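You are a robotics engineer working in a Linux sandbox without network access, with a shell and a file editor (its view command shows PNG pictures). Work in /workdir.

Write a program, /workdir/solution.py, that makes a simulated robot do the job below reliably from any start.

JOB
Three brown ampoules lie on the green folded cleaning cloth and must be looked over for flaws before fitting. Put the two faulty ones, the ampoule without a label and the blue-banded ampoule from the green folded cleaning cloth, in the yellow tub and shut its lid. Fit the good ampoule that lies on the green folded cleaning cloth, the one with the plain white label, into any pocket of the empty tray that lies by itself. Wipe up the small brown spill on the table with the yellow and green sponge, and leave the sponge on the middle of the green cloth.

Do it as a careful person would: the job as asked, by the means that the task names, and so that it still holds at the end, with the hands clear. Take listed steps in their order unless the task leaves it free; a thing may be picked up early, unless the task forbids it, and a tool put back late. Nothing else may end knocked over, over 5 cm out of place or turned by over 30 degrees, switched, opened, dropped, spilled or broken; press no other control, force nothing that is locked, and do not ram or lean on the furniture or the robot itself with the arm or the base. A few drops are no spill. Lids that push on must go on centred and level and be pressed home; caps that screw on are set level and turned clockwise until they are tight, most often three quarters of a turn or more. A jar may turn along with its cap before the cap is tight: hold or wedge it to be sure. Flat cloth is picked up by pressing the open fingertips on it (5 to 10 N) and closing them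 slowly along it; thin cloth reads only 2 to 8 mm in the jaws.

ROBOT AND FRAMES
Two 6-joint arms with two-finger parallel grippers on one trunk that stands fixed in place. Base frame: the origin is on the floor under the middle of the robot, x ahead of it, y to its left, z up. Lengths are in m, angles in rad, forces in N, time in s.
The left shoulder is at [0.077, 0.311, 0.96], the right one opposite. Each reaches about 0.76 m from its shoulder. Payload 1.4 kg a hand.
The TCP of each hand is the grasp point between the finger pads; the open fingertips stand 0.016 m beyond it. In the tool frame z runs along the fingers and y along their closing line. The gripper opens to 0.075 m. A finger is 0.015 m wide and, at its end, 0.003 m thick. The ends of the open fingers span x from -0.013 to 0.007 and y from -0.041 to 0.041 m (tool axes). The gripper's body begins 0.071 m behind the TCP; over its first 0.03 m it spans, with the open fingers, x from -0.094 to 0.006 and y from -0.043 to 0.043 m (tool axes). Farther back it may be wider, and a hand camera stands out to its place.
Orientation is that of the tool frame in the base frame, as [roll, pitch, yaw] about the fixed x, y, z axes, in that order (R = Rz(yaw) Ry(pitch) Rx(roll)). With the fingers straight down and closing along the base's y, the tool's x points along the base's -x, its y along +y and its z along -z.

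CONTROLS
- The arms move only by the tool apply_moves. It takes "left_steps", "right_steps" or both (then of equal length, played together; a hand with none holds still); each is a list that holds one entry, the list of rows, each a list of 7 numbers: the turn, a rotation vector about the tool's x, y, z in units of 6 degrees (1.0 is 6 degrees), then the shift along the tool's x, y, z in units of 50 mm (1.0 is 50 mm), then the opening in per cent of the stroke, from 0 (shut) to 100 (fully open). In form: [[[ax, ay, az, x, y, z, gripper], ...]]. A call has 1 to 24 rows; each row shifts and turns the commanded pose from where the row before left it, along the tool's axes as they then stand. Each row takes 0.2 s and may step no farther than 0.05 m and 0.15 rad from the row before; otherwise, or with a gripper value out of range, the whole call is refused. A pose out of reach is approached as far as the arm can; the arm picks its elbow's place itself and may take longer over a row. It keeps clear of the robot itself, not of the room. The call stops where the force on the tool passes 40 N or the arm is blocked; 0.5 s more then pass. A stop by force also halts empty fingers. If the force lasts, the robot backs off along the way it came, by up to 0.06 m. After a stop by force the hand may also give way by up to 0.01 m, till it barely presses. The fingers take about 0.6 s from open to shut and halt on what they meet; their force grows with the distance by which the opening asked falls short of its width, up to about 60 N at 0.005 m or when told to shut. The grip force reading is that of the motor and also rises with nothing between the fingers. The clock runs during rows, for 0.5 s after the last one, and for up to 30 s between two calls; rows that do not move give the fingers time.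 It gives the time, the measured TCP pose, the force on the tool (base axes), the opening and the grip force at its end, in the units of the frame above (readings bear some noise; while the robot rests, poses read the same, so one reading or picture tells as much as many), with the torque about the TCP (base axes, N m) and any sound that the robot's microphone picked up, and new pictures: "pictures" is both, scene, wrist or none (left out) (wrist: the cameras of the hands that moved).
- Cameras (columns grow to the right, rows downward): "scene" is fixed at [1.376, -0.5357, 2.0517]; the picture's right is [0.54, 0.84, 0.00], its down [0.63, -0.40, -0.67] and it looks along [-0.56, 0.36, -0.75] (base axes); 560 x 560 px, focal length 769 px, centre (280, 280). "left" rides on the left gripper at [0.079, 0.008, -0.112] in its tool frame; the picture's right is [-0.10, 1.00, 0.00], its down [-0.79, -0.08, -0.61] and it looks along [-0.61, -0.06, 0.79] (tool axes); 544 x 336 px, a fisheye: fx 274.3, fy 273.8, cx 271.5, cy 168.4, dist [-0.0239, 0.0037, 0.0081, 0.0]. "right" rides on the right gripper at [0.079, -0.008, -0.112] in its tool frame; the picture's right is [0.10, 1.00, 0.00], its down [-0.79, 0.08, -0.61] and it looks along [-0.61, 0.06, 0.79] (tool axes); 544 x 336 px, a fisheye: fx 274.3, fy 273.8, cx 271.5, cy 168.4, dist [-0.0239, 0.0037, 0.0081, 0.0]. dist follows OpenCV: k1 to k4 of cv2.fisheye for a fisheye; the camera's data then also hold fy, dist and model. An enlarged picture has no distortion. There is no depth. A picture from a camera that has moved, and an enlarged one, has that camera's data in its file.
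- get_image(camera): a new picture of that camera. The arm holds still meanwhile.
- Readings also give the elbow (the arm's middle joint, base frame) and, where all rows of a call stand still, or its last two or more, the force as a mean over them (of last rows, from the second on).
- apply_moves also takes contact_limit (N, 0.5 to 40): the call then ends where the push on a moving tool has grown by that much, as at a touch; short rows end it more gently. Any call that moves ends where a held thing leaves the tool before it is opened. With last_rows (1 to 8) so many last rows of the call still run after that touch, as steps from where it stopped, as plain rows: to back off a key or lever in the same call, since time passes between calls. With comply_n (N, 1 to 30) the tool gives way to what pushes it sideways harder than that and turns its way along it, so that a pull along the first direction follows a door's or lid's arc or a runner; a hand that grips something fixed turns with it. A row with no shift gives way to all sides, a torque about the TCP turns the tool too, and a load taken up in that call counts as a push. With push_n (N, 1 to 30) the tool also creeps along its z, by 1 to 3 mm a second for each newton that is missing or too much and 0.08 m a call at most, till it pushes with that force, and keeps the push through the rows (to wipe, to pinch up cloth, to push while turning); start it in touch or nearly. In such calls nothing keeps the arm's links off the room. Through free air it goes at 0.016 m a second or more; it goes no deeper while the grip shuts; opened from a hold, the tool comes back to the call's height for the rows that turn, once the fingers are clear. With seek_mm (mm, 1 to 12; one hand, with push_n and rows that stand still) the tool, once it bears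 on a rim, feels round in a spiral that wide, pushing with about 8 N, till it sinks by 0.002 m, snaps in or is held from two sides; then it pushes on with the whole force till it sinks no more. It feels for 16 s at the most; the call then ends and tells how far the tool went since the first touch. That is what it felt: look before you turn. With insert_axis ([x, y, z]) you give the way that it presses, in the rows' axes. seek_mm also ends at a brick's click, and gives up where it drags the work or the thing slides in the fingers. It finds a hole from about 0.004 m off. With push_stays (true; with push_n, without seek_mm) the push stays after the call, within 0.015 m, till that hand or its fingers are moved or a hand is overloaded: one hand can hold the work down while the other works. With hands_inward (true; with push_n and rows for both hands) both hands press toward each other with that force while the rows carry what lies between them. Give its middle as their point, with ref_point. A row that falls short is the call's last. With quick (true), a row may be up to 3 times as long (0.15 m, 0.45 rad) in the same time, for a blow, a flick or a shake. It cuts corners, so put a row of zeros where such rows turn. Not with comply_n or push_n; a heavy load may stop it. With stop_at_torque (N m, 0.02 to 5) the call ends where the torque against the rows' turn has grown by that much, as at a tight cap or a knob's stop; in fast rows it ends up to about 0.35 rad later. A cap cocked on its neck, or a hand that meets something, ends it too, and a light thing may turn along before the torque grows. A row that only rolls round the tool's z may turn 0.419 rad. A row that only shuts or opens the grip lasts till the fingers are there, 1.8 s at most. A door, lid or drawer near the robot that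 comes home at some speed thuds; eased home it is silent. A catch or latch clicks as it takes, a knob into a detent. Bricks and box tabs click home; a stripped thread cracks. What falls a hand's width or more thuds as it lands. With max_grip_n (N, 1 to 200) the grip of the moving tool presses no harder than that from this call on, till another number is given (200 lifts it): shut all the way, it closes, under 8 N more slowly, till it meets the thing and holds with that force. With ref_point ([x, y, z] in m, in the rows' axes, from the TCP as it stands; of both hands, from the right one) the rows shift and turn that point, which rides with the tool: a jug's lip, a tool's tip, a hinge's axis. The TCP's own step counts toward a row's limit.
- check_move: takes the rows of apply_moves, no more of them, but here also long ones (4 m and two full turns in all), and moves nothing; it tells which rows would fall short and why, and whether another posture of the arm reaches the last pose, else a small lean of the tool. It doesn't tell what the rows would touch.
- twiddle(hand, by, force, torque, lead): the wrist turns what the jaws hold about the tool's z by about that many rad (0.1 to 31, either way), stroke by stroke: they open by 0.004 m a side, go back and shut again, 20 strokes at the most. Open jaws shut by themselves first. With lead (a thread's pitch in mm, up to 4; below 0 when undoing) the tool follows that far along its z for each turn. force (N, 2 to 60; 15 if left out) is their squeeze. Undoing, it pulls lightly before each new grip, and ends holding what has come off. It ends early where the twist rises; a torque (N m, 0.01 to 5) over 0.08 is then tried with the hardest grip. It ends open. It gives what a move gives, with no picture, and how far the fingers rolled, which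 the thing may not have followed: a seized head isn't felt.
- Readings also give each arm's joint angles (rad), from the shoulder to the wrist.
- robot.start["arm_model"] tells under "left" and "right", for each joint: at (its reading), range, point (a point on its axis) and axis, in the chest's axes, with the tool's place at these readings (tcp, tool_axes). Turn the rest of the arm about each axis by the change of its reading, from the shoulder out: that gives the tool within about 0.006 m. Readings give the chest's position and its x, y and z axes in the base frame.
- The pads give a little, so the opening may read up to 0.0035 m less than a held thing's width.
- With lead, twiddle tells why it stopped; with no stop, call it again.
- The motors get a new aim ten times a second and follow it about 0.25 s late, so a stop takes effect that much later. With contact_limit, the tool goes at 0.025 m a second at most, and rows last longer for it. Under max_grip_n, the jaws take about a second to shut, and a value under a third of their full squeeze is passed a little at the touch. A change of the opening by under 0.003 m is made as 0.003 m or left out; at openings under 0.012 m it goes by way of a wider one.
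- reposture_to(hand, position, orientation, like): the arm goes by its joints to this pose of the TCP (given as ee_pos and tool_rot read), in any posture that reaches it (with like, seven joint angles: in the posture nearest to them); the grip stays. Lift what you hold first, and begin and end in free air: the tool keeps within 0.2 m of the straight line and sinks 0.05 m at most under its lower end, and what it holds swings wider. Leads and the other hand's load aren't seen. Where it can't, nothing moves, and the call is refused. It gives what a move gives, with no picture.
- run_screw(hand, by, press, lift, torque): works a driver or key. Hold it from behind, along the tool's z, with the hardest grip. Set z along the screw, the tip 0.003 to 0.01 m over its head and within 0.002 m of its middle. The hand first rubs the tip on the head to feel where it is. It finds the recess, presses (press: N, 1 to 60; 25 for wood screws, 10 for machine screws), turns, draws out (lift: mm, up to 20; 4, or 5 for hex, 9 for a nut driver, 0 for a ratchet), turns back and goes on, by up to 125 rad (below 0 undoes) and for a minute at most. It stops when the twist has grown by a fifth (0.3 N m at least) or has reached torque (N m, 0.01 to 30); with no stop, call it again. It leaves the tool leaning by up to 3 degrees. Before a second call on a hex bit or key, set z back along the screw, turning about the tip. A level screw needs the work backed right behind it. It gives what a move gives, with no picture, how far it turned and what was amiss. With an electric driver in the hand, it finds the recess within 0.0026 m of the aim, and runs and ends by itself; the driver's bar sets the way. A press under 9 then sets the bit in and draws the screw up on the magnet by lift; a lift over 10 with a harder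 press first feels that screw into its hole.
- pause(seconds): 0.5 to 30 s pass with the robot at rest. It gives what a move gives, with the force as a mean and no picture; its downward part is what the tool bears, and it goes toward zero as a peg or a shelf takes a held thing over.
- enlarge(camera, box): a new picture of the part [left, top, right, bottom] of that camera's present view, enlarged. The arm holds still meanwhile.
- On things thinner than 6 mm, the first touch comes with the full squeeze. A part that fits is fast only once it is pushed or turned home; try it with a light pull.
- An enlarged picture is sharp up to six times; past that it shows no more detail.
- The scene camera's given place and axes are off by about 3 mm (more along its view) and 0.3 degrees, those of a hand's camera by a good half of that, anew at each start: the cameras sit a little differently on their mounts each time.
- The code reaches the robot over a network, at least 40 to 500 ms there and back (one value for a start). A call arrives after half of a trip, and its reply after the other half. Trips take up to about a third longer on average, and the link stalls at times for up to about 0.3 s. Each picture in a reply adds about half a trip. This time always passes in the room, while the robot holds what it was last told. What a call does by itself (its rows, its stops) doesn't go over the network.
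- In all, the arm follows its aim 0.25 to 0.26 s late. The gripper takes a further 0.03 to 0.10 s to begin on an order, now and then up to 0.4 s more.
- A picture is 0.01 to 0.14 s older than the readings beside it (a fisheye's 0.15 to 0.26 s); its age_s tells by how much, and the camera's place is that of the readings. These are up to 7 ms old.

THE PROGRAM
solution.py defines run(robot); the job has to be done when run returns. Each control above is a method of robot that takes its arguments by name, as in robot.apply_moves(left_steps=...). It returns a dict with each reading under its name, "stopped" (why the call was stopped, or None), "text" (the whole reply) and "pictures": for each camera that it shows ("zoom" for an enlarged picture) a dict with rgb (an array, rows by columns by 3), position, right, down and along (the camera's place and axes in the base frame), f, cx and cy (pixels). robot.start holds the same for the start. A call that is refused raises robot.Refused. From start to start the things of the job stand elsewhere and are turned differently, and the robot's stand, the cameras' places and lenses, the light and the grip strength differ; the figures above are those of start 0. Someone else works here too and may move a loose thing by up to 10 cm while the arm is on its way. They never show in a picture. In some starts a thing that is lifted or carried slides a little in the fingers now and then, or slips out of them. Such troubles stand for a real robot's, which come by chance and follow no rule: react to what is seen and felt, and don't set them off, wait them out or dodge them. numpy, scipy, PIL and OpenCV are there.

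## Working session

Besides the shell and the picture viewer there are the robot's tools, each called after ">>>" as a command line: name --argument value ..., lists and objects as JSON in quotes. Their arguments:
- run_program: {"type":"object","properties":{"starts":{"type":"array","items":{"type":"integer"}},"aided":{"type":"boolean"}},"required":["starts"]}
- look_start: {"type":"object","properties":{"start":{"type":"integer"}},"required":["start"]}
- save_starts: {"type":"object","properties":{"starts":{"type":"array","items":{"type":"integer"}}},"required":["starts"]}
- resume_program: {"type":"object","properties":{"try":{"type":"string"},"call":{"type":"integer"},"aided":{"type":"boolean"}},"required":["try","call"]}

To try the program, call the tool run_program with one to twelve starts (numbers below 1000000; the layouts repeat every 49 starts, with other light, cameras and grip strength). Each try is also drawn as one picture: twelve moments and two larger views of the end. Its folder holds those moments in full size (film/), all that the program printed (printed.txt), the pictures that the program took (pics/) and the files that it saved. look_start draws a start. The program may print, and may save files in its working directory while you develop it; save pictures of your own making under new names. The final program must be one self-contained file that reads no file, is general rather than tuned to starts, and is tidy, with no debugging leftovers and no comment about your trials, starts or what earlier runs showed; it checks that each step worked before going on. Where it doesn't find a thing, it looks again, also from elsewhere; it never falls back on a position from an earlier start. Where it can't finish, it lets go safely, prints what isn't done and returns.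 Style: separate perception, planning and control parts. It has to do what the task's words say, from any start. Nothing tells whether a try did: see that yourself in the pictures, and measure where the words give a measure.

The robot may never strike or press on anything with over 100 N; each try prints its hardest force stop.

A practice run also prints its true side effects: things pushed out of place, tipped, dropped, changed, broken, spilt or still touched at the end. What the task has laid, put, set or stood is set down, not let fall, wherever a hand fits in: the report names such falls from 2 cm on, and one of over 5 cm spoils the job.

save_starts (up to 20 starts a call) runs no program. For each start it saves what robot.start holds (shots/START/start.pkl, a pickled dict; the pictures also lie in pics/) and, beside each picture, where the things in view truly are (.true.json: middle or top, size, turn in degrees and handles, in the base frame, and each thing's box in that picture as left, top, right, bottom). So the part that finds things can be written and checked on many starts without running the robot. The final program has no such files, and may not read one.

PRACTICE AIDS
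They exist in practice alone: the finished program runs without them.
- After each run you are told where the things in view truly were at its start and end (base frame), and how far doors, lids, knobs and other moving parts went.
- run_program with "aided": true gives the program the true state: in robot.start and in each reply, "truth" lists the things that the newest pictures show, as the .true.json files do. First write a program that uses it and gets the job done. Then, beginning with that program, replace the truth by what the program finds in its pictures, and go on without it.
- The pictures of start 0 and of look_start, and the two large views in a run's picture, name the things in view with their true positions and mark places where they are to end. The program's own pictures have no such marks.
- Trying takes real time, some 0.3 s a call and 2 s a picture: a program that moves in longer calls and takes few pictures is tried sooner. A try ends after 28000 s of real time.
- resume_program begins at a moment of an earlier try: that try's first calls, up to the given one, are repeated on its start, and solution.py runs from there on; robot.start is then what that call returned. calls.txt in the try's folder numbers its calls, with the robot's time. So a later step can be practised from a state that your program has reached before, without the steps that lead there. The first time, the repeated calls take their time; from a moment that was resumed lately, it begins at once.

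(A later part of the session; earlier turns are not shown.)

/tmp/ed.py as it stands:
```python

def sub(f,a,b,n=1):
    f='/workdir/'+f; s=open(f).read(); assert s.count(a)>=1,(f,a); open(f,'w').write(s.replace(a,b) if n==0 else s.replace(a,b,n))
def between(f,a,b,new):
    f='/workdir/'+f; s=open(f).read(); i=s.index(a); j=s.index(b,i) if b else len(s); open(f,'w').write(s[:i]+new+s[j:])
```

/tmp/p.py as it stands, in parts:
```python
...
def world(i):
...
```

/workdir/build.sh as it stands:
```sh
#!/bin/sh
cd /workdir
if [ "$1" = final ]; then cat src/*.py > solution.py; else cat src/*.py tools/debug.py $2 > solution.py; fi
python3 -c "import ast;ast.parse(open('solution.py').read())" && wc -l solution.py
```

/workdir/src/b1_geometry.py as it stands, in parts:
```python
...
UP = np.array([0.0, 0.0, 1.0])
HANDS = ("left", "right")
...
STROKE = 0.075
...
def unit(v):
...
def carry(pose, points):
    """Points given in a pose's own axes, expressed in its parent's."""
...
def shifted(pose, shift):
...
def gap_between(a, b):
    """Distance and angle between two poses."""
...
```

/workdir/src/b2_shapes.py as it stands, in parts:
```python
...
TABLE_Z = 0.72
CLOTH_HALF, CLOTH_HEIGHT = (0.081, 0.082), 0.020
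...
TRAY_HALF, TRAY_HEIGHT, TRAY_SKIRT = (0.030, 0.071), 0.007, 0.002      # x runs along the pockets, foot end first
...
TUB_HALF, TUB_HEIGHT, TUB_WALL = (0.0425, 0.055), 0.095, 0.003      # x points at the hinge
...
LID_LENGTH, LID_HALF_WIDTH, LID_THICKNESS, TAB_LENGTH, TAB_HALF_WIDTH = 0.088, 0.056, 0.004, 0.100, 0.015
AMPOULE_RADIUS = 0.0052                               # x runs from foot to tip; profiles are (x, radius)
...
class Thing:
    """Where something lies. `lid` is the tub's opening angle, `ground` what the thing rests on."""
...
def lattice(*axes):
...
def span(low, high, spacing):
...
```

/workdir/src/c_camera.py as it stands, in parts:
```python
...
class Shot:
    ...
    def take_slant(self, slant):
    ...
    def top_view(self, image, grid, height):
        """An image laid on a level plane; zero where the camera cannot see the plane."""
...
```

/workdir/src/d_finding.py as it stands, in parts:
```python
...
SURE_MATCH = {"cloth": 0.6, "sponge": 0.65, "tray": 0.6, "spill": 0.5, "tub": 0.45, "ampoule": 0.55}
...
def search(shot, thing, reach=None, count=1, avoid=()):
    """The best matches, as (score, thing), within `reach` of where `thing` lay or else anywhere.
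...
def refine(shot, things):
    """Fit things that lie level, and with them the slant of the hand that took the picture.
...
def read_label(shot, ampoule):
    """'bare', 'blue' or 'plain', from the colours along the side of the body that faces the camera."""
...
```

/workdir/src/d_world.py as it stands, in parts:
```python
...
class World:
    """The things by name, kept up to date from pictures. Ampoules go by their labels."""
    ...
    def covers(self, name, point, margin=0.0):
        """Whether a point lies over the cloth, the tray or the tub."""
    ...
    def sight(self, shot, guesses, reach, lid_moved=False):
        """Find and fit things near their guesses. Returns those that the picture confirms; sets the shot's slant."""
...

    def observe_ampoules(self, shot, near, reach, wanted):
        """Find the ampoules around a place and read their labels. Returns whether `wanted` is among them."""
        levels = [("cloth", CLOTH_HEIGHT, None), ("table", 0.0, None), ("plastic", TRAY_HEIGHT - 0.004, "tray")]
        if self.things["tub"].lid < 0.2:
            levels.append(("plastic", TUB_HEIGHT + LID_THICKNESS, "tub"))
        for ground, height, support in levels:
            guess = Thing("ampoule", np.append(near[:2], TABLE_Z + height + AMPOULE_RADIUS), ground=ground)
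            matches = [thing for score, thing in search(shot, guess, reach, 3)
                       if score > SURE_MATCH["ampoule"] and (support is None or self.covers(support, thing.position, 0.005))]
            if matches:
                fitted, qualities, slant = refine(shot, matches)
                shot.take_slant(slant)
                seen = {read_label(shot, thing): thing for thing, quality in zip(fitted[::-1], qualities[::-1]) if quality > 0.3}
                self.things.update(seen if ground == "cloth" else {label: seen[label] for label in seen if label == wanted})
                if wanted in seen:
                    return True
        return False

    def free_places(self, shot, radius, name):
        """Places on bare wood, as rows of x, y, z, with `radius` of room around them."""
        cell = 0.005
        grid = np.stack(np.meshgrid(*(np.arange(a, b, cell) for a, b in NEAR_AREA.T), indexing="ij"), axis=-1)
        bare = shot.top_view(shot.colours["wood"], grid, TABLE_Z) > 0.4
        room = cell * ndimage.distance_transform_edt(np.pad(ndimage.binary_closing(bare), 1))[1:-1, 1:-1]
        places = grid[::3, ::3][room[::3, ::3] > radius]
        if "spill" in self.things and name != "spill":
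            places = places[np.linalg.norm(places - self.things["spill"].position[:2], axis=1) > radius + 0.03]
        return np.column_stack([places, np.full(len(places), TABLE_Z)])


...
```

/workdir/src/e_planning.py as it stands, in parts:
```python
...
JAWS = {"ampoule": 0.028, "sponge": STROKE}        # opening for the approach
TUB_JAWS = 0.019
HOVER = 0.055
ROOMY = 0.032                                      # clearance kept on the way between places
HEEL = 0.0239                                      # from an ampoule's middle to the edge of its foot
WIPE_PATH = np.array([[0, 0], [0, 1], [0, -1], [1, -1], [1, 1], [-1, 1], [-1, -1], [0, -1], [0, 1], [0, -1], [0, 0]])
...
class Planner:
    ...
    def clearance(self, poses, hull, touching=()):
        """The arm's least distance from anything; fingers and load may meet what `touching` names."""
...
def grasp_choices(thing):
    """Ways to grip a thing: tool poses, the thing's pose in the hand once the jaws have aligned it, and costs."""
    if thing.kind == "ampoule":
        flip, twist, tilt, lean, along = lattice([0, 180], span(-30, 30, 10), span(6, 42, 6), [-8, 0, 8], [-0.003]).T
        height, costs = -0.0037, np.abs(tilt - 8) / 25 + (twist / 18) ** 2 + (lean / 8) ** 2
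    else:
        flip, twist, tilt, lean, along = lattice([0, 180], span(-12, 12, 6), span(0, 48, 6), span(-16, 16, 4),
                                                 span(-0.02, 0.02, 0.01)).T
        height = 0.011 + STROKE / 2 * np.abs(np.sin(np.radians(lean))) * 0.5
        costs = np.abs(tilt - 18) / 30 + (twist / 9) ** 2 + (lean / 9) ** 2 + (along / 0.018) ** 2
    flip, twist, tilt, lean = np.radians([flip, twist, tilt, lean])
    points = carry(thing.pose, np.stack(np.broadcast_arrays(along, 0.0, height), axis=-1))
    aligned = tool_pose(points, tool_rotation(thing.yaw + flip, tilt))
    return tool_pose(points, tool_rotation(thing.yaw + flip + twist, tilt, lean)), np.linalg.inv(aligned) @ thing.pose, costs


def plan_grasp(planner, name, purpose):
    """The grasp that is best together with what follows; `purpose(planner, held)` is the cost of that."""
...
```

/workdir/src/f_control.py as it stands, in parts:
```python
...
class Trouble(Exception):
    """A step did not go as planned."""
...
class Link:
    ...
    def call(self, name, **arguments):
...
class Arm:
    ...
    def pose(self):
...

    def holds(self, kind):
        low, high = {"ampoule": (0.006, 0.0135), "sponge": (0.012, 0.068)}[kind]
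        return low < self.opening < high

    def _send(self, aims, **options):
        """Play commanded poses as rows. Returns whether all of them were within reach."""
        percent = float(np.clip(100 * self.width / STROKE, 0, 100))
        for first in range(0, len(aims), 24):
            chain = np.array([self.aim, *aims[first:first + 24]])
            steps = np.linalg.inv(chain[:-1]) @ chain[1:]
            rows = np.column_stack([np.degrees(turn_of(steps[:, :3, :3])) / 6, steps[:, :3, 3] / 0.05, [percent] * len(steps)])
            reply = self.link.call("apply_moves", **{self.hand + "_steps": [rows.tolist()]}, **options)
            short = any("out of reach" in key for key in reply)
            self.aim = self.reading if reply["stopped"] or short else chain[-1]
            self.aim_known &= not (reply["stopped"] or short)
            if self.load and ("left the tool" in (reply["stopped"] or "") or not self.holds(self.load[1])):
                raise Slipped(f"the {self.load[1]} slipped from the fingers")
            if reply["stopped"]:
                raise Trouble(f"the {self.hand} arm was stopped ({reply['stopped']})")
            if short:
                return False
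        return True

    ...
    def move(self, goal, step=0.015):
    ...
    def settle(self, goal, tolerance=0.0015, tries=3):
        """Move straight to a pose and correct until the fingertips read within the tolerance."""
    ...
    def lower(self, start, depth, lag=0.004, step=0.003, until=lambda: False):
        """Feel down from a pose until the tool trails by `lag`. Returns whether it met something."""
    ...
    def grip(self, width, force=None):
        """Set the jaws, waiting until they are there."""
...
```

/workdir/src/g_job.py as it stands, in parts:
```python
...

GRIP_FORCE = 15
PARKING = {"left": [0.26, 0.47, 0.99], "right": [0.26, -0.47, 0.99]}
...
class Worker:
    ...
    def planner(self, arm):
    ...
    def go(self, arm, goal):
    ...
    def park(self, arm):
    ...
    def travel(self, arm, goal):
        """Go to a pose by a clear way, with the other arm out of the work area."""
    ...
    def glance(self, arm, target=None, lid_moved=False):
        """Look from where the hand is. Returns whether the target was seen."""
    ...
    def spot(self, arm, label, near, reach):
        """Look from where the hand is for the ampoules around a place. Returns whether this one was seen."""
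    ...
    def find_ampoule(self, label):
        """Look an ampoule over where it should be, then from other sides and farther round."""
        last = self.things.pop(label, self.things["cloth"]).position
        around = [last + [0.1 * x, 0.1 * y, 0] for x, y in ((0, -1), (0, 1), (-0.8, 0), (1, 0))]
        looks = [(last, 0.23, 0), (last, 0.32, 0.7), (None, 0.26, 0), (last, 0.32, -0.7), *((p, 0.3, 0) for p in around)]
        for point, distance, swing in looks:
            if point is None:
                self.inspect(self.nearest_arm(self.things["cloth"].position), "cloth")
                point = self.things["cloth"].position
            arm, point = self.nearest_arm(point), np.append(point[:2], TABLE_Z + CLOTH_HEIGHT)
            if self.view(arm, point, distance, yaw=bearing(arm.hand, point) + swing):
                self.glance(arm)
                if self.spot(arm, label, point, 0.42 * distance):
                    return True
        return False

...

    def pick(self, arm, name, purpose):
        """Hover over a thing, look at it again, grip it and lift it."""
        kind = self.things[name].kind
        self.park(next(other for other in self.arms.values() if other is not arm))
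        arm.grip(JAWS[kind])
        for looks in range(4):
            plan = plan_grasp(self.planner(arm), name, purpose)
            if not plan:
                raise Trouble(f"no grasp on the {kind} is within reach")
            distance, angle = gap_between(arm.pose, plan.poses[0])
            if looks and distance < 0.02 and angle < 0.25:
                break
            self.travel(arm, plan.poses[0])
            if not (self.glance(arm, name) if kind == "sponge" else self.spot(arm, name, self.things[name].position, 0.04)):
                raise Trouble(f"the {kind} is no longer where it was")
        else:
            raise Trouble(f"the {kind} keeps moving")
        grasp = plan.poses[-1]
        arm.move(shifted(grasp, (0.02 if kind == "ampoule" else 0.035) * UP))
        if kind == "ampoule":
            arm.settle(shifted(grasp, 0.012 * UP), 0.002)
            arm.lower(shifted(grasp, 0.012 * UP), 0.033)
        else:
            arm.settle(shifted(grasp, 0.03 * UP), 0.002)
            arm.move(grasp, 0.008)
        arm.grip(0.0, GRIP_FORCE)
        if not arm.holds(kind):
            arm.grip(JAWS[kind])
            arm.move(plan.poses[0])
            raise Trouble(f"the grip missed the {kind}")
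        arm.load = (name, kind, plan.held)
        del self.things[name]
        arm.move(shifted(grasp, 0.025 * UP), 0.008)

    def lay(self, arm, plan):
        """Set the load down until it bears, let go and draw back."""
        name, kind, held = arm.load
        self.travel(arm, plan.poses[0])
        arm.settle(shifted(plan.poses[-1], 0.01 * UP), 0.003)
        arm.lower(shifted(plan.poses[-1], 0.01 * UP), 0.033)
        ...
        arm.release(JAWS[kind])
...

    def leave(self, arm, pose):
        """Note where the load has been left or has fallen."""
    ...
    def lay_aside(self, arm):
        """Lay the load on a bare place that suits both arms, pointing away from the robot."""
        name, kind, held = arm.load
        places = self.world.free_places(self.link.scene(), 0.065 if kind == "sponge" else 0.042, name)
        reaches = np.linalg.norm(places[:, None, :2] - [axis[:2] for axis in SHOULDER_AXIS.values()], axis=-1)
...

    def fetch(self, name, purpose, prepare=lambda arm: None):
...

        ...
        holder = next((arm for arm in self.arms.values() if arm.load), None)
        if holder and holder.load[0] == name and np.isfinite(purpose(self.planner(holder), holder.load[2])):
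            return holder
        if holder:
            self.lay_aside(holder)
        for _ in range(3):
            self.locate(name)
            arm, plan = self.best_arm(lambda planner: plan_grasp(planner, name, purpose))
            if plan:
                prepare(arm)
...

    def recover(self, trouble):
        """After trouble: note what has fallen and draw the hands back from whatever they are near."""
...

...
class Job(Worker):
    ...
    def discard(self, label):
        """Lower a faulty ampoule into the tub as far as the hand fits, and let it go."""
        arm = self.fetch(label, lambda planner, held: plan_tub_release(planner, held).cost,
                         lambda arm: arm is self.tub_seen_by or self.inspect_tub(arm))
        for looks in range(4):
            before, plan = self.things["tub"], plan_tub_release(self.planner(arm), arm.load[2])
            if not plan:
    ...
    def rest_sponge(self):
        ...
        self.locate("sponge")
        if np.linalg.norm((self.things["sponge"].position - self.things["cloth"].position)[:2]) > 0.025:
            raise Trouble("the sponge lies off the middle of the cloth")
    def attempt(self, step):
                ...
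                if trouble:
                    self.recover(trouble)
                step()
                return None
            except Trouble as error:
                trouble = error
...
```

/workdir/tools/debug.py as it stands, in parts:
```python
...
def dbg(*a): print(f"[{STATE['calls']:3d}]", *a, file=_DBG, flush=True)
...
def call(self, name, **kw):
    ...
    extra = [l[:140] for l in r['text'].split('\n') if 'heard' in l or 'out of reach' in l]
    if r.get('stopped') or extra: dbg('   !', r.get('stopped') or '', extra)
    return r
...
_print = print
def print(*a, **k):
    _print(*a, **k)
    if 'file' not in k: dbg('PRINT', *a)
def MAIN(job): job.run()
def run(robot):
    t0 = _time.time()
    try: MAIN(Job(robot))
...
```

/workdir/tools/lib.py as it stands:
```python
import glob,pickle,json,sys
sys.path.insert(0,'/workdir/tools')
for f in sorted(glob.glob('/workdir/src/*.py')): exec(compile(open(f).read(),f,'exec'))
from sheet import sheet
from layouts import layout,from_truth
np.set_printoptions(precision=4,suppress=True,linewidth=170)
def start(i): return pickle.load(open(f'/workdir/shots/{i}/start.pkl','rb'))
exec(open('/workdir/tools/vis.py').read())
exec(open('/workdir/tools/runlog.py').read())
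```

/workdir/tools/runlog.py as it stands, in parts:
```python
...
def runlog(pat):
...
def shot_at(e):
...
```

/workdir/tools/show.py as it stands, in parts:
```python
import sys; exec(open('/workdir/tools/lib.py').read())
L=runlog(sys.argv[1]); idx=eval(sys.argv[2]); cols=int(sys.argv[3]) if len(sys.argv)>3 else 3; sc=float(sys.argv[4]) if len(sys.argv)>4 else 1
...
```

View /tmp/v.png

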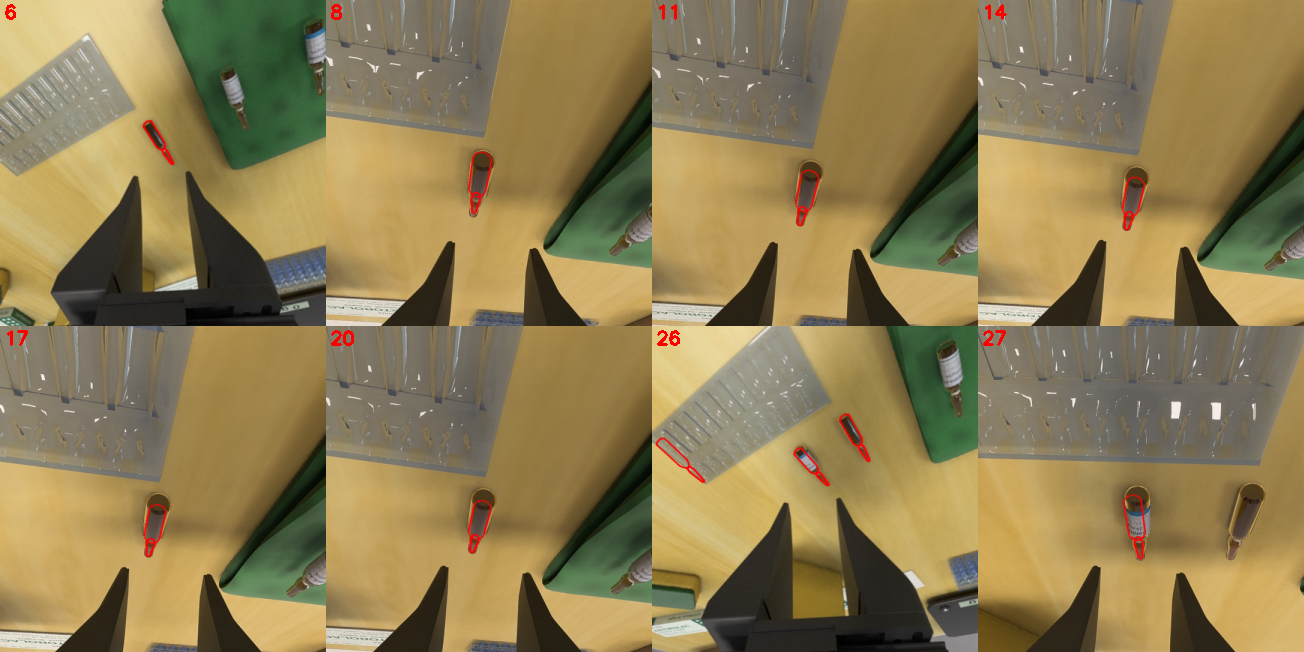

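```bash
cd /workdir && python3 - <<'E'
exec(open('/tmp/ed.py').read())
f='src/d_world.py'
between(f,'    def observe_ampoules','    def free_places','''    def _label_of(self, shot, ampoule):
        """An ampoule's label; where the view is too flat to read it, that of the one last seen at its place."""
        if abs(unit(ampoule.position - shot.camera.pose[:3, 3]) @ ampoule.pose[:3, 0]) < 0.72:
            return read_label(shot, ampoule)
        for label, known in self.things.items():
            along, across, _ = np.abs(carry(np.linalg.inv(ampoule.pose), known.position))
            if known.kind == "ampoule" and along < 0.03 and across < 0.015:
                return label
        return None

    def observe_ampoules(self, shot, near, reach, wanted):
        """Find the ampoules around a place and read their labels. Returns whether `wanted` is among them."""
        levels = [("cloth", CLOTH_HEIGHT, lambda place: True),
                  ("table", 0.0, lambda place: not self.covers("tray", place, 0.003)),
                  ("plastic", TRAY_HEIGHT - 0.004, lambda place: self.covers("tray", place, 0.005))]
        if self.things["tub"].lid < 0.2:
            levels.append(("plastic", TUB_HEIGHT + LID_THICKNESS, lambda place: self.covers("tub", place)))
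        for ground, height, supports in levels:
            guess = Thing("ampoule", np.append(near[:2], TABLE_Z + height + AMPOULE_RADIUS), ground=ground)
            matches = [thing for score, thing in search(shot, guess, reach, 3)[::-1]
                       if score > SURE_MATCH["ampoule"] + 0.1 * (ground == "table") and supports(thing.position)]
            if matches:
                fitted, qualities, slant = refine(shot, matches)
                shot.take_slant(slant)
                seen = {self._label_of(shot, thing): thing for thing, quality in zip(fitted, qualities) if quality > 0.3}
                self.things.update({label: thing for label, thing in seen.items()
                                    if label == wanted or label and ground == "cloth"})
                if wanted in seen:
                    return True
        return False

''')
sub(f,'def free_places(self, shot, radius, name):','def free_places(self, shot, radius):')
sub(f,'if "spill" in self.things and name != "spill":','if "spill" in self.things:')

f='src/f_control.py'
between(f,'    def holds(self, kind)','    def _send','''    def holds_anything(self):
        return self.opening > 0.002

    def holds_well(self, kind):
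        """Whether the jaws stand as wide as a square grip on this kind of thing leaves them."""
        low, high = {"ampoule": (0.0075, 0.0135), "sponge": (0.027, 0.068)}[kind]
        return low < self.opening < high

''')
sub(f,'or not self.holds(self.load[1])):','or not self.holds_anything()):')

f='src/e_planning.py'
sub(f,'height = 0.011 + STROKE / 2 * np.abs(np.sin(np.radians(lean))) * 0.5','height = SPONGE_GRIP_RISE + STROKE / 2 * np.abs(np.sin(np.radians(lean)))')
sub(f,'HOVER = 0.055\n','HOVER = 0.055\nSPONGE_GRIP_RISE = 0.006                           # the fingertips stay this far above its underside\n')

f='src/g_job.py'
sub(f,'GRIP_FORCE = 15','GRIP_FORCE = {"ampoule": 15, "sponge": 9, None: 15}')
sub(f,'arm.grip(0.0, GRIP_FORCE)\n        self.travel','arm.grip(0.0, GRIP_FORCE[None])\n        self.travel')
between(f,'    def pick(self','    def lay(self','''    def sight_from_hover(self, arm, name):
        """Look at the thing below the open hand. Returns whether it is there."""
        thing = self.things[name]
        if thing.kind == "sponge":
            return self.glance(arm, name)
        if thing.ground != "cloth":
            self.glance(arm)
        return self.spot(arm, name, thing.position, 0.04)

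    def pick(self, arm, name, purpose):
        """Hover over a thing, look at it again, feel for the ground beside it, grip it and lift it."""
        kind = self.things[name].kind
        self.park(next(other for other in self.arms.values() if other is not arm))
        arm.grip(JAWS[kind])
        for looks in range(4):
            plan = plan_grasp(self.planner(arm), name, purpose)
            if not plan:
                raise Trouble(f"no grasp on the {kind} is within reach")
            distance, angle = gap_between(arm.pose, plan.poses[0])
            if looks and distance < 0.02 and angle < 0.25:
                break
            self.travel(arm, plan.poses[0])
            if not self.sight_from_hover(arm, name):
                raise Trouble(f"the {kind} is no longer where it was")
        else:
            raise Trouble(f"the {kind} keeps moving")
        grasp = plan.poses[-1]
        if kind == "ampoule":
            arm.move(shifted(grasp, 0.02 * UP))
            arm.settle(shifted(grasp, 0.012 * UP), 0.002)
            arm.lower(shifted(grasp, 0.012 * UP), 0.033)
        else:
            arm.settle(shifted(grasp, 0.036 * UP), 0.002)
            arm.move(shifted(grasp, 0.004 * UP), 0.008)
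            arm.lower(shifted(grasp, 0.004 * UP), 0.03)
            arm.move(shifted(arm.pose, SPONGE_GRIP_RISE * UP), 0.003)
        arm.grip(0.0, GRIP_FORCE[kind])
        if not arm.holds_well(kind):
            arm.grip(JAWS[kind])
            arm.move(plan.poses[0])
            raise Trouble(f"the grip missed the {kind}")
        arm.load = (name, kind, plan.held)
        del self.things[name]
        arm.move(shifted(grasp, 0.025 * UP), 0.008)

''')
sub(f,'0.065 if kind == "sponge" else 0.042, name)','0.065 if kind == "sponge" else 0.042)')
sub(f,'''        if holder and holder.load[0] == name and np.isfinite(purpose(self.planner(holder), holder.load[2])):
            return holder
        if holder:
            self.lay_aside(holder)
''','''        if holder:
            held_name, kind, held = holder.load
            if held_name == name and holder.holds_well(kind) and np.isfinite(purpose(self.planner(holder), held)):
                return holder
            self.lay_aside(holder)
''')
between(f,'    def recover(self','\n\n# ====','''    def recover(self):
        """After trouble: note what has fallen and draw the hands back from whatever they are near."""
        self.link.call("pause", seconds=1.5)
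        for arm in self.arms.values():
            if arm.load and not arm.holds_anything():
                self.leave(arm, arm.pose @ arm.load[2])
                arm.load = None
            if self.planner(arm).clearance(arm.pose, arm.hull) < 0.015:
                ways = np.array([shifted(arm.pose, 0.03 * way) for way in (UP, unit(UP - arm.pose[:3, 2]), -arm.pose[:3, 2])])
                arm.move(ways[np.argmax(self.planner(arm).clearance(ways, arm.hull))], 0.01)
''')
sub(f,'self.recover(trouble)','self.recover()')
sub(f,'''            if not plan:
                raise Trouble("the spill is out of reach")
''','''            if not plan:
                raise Trouble("the spill is out of reach")
            if not arm.holds_well("sponge"):
                raise Trouble("the sponge has turned in the fingers")
''')
E
cat > /tmp/c.py <<'E'
exec(open('/workdir/tools/lib.py').read())
def centre_cloth(shot, cloth):
    cell=0.002
    grid = cloth.position[:2] + np.stack(np.meshgrid(*[span(-0.15, 0.15, cell)] * 2, indexing="ij"), axis=-1)
    green = shot.top_view(shot.colours["green"], grid, TABLE_Z + H) > 0.5
    regions, _ = ndimage.label(ndimage.binary_opening(green, iterations=3))
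    mid = np.linalg.norm(grid - cloth.position[:2], axis=-1) < 0.06
    ids = np.bincount(regions[mid], minlength=2)[1:].argmax() + 1
    pts = grid[regions == ids].astype(np.float32)
    if len(pts)<10: return np.zeros(2),np.zeros(2),np.zeros(2)
    c, sides, _ = cv2.minAreaRect(pts)
    return np.array(c), np.array(sides), pts.mean(0)
for H in (0.01,0.016):
  print('H',H)
  for r in ['018_start49','018_start62','018_start72','018_start88','019_start111','019_start49','019_start117']:
    L=runlog(r); n=0
    for i,e in enumerate(L):
        if e['wrist'] is None: continue
        for u in e.get('uses',[]):
            if u[0]=='sight' and 'cloth' in u[1][1] and (e['tag']=='inspect' or n<1):
                s=shot_at(e); w=World(); w.things.update(u[1][0]); f=w.sight(s,u[1][1],u[1][2])
                tr=[t for t in (e['truth'] or []) if 'cloth' in t['name'] and 'centre' in t]
                if 'cloth' in f and tr:
                    t=np.array(tr[0]['centre'][:2]); c,sd,m=centre_cloth(s,f['cloth']); n+=1
                    print(r,i,e['tag'],'old',((f['cloth'].position[:2]-t)*1000).round(),'rect',((c-t)*1000).round(),(sd*1000).round(),'mean',((m-t)*1000).round(), len(f))
E
python3 /tmp/c.py
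```

```text
H 0.01
018_start49 6 find_ampoule old [-0. -1.] rect [4. 0.] [162. 160.] mean [ 7. -0.] 2
018_start62 1 find_ampoule old [-6.  3.] rect [0. 4.] [161. 161.] mean [0. 4.] 2
018_start62 30 inspect old [-8.  7.] rect [-12.  13.] [168. 174.] mean [-15.  18.] 1
018_start62 31 inspect old [-1.  2.] rect [15.  5.] [162. 192.] mean [-4.  9.] 3
018_start62 34 inspect old [5. 8.] rect [18. 11.] [162. 194.] mean [4. 7.] 2
018_start62 36 inspect old [-1.  1.] rect [ 2. -7.] [172. 166.] mean [ -1. -10.] 1
018_start62 37 inspect old [5. 9.] rect [20.  7.] [164. 198.] mean [13.  3.] 3
018_start62 38 inspect old [3. 6.] rect [34.  6.] [222. 164.] mean [14. -4.] 3
018_start62 41 inspect old [15. 11.] rect [16. 17.] [171. 177.] mean [17. 14.] 1
018_start62 42 inspect old [3. 5.] rect [21.  6.] [200. 166.] mean [13.  2.] 3
018_start72 1 find_ampoule old [-11.  -3.] rect [-3.  3.] [160. 156.] mean [-3.  2.] 2
018_start72 28 inspect old [  4. -10.] rect [8. 1.] [163. 161.] mean [2. 7.] 1
018_start72 29 inspect old [-4. -3.] rect [8. 3.] [175. 166.] mean [-7.  2.] 3
018_start88 1 find_ampoule old [  7. -14.] rect [ 10. -11.] [160. 171.] mean [  8. -12.] 2
018_start88 28 inspect old [9. 3.] rect [13. 12.] [166. 168.] mean [15.  9.] 1
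019_start111 1 find_ampoule old [-5. -2.] rect [-1. -0.] [163. 161.] mean [1. 0.] 2
019_start111 36 inspect old [-13.  -2.] rect [-15.   4.] [168. 164.] mean [-16.  13.] 1
019_start111 37 inspect old [-4. -1.] rect [2. 3.] [160. 168.] mean [-3.  7.] 3
019_start49 6 find_ampoule old [-0. -1.] rect [4. 0.] [162. 160.] mean [ 7. -0.] 2
019_start49 41 inspect old [-17.  20.] rect [-8. 10.] [158. 156.] mean [-8. 12.] 1
019_start49 53 inspect old [-16.  21.] rect [-9.  9.] [156. 158.] mean [-8. 13.] 1
019_start49 65 inspect old [-15.  19.] rect [-8.  9.] [156. 158.] mean [-7. 13.] 1
019_start49 77 inspect old [-17.  20.] rect [-9. 10.] [156. 156.] mean [-8. 12.] 1
019_start117 1 find_ampoule old [ 2. -5.] rect [ 6. -2.] [160. 163.] mean [ 5. -2.] 2
019_start117 45 inspect old [ 5. -9.] rect [14. -4.] [165. 153.] mean [ 27. -11.] 3
019_start117 61 inspect old [11. -1.] rect [15.  7.] [174. 162.] mean [20.  5.] 1
019_start117 62 inspect old [ 3. -4.] rect [16. -4.] [160. 183.] mean [ 4. -2.] 3
019_start117 63 inspect old [5. 2.] rect [18. -1.] [161. 186.] mean [ 6. -2.] 3
019_start117 65 inspect old [ 5. -7.] rect [11. -0.] [164. 170.] mean [12.  0.] 1
019_start117 66 inspect old [13.  2.] rect [19. -0.] [192. 164.] mean [12. -5.] 3
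H 0.016
018_start49 6 find_ampoule old [-0. -1.] rect [1. 1.] [156. 155.] mean [4. 0.] 2
018_start62 1 find_ampoule old [-6.  3.] rect [-4.  6.] [156. 157.] mean [-3.  6.] 2
018_start62 30 inspect old [-8.  7.] rect [-13.   7.] [164. 170.] mean [-15.  11.] 1
018_start62 31 inspect old [-1.  2.] rect [12.  6.] [186. 156.] mean [-7. 11.] 3
018_start62 34 inspect old [5. 8.] rect [15. 10.] [160. 188.] mean [0. 6.] 2
018_start62 36 inspect old [-1.  1.] rect [-0. -1.] [168. 162.] mean [-3. -4.] 1
018_start62 37 inspect old [5. 9.] rect [17.  9.] [160. 192.] mean [9. 4.] 3
018_start62 38 inspect old [3. 6.] rect [28.  8.] [160. 214.] mean [ 9. -3.] 3
018_start62 41 inspect old [15. 11.] rect [11. 13.] [167. 173.] mean [12. 11.] 1
018_start62 42 inspect old [3. 5.] rect [18.  7.] [160. 194.] mean [10.  3.] 3
018_start72 1 find_ampoule old [-11.  -3.] rect [-6.  4.] [154. 154.] mean [-6.  4.] 2
018_start72 28 inspect old [  4. -10.] rect [ 6. -5.] [159. 157.] mean [1. 2.] 1
018_start72 29 inspect old [-4. -3.] rect [6. 2.] [154. 176.] mean [-10.   3.] 3
018_start88 1 find_ampoule old [  7. -14.] rect [  7. -10.] [156. 165.] mean [  5. -10.] 2
018_start88 28 inspect old [9. 3.] rect [11.  6.] [164. 162.] mean [11.  4.] 1
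019_start111 1 find_ampoule old [-5. -2.] rect [-3.  2.] [156. 156.] mean [-2.  1.] 2
019_start111 36 inspect old [-13.  -2.] rect [-17.  -1.] [160. 162.] mean [-18.   7.] 1
019_start111 37 inspect old [-4. -1.] rect [-1.  4.] [162. 158.] mean [-7.  8.] 3
019_start49 6 find_ampoule old [-0. -1.] rect [1. 1.] [154. 156.] mean [3. 1.] 2
019_start49 41 inspect old [-17.  20.] rect [-14.  14.] [154. 152.] mean [-13.  16.] 1
019_start49 53 inspect old [-16.  21.] rect [-13.  13.] [154. 152.] mean [-13.  16.] 1
019_start49 65 inspect old [-15.  19.] rect [-14.  13.] [152. 154.] mean [-13.  16.] 1
019_start49 77 inspect old [-17.  20.] rect [-14.  14.] [152. 154.] mean [-13.  16.] 1
019_start117 1 find_ampoule old [ 2. -5.] rect [ 3. -2.] [156. 158.] mean [ 2. -1.] 2
019_start117 45 inspect old [ 5. -9.] rect [10. -7.] [159. 148.] mean [ 22. -14.] 3
019_start117 61 inspect old [11. -1.] rect [6. 2.] [169. 157.] mean [12. -0.] 1
019_start117 62 inspect old [ 3. -4.] rect [12. -3.] [155. 179.] mean [ 1. -1.] 3
019_start117 63 inspect old [5. 2.] rect [15. -2.] [157. 182.] mean [ 3. -1.] 3
019_start117 65 inspect old [ 5. -7.] rect [ 6. -4.] [159. 165.] mean [ 8. -3.] 1
019_start117 66 inspect old [13.  2.] rect [15. -0.] [160. 184.] mean [ 9. -5.] 3
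```

```bash
cd /workdir && python3 - <<'E'
import json,glob
for f in sorted(glob.glob('shots/0/pics/*scene*.true.json')):
    d=json.load(open(f))
    d=d if isinstance(d,list) else d.get('things',d)
    for t in d:
        if any(k in t['name'] for k in ('cloth','sponge','place','middle','spill','mark')): print(t)
E
cat runs/019_start111/printed.txt | tail -12
```

```text
{'name': 'sponge', 'centre': [0.578, -0.192, 0.736], 'corners': [[0.626, -0.216, 0.723], [0.582, -0.138, 0.723], [0.53, -0.168, 0.723], [0.574, -0.246, 0.749]], 'top_z': 0.752, 'box': [186, 375, 237, 429]}
{'name': 'folded cleaning cloth', 'centre': [0.49, 0.17, 0.73], 'size': [0.161, 0.168, 0.02], 'yaw': -90.0, 'tilt': 0, 'foot_top_z': [0.719, 0.741], 'box': [289, 268, 383, 341]}
done: find the things
done: put the ampoule without a label in the tub
done: put the blue-banded ampoule in the tub
done: shut the tub's lid
done: fit the good ampoule into the tray
done: wipe up the spill
done: leave the sponge on the middle of the cloth
done: clear the hands
```

View /workdir/runs/019_start111/film.png

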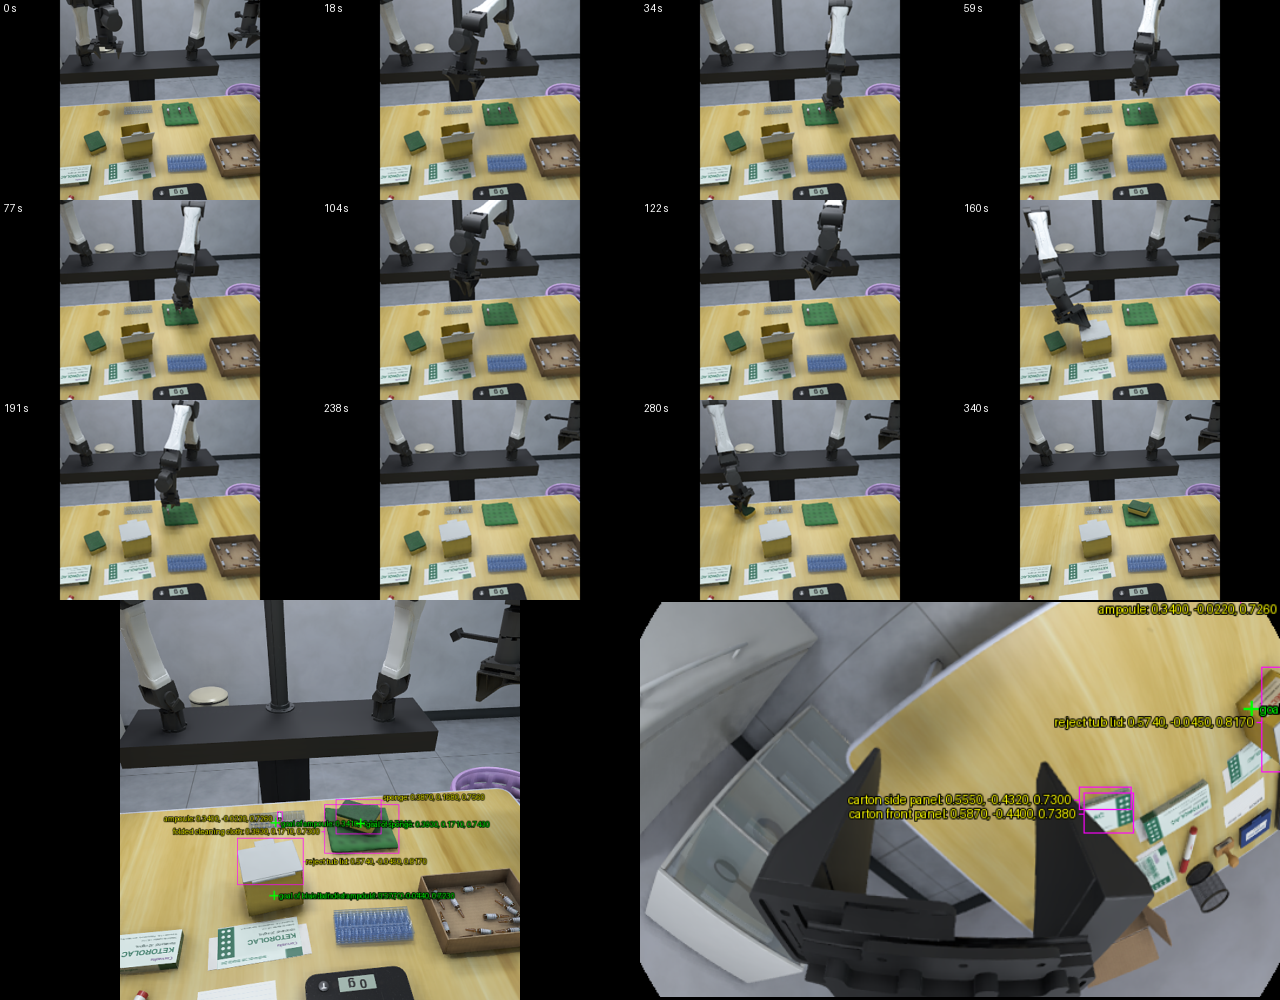

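```bash
cd /workdir && python3 - <<'E'
exec(open('/tmp/ed.py').read())
f='src/g_job.py'
sub(f,'self.things["cloth"].position)[:2]) > 0.025','self.things["cloth"].position)[:2]) > 0.02')
sub(f,'''        """Lower a faulty ampoule into the tub as far as the hand fits, and let it go."""
''','''        """Lower a faulty ampoule into the tub as far as the hand fits, and let it go."""
        if label in self.things and self.world.covers("tub", self.things[label].position, 0.03):
            if not self.find_ampoule(label):            # it slipped over the tub and lies nowhere around it
                return
''')
sub(f,'''        looks = [(last, 0.23, 0), (last, 0.32, 0.7), (None, 0.26, 0), (last, 0.32, -0.7), *((p, 0.3, 0) for p in around)]
''','''        farther = sorted(lattice(span(0.3, 0.62, 0.16), span(-0.4, 0.35, 0.15), [0]),
                         key=lambda place: np.linalg.norm((place - last)[:2]))
        looks = [(last, 0.23, 0), (last, 0.32, 0.7), (None, 0.26, 0), (last, 0.32, -0.7),
                 *((place, 0.3, 0) for place in around + farther)]
''')
sub(f,'''            except Trouble as error:''','''            except (Trouble, LookupError, ValueError, cv2.error) as error:''')
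f='tools/debug.py'
sub(f,'''    if 'file' not in k: dbg('PRINT', *a)
''','''    if 'file' not in k:
        dbg('PRINT', *a)
        if any(isinstance(x, Exception) and not isinstance(x, Trouble) for x in a): _print(traceback.format_exc())
''')
sub(f,'''    if r.get('stopped') or extra:''','''    o = tuple(round(r.get(h + '_opening', 0), 3) for h in HANDS)
    if name == 'apply_moves' and STATE.get('o') and max(abs(a - b) for a, b in zip(o, STATE['o'])) > 0.0015 and len(next(iter(kw.values()))[0]) > 1: dbg('   opening', o)
    if 'left_opening' in r: STATE['o'] = o
    if r.get('stopped') or extra:''')
E
./build.sh dev
```

```text
1832 solution.py
```

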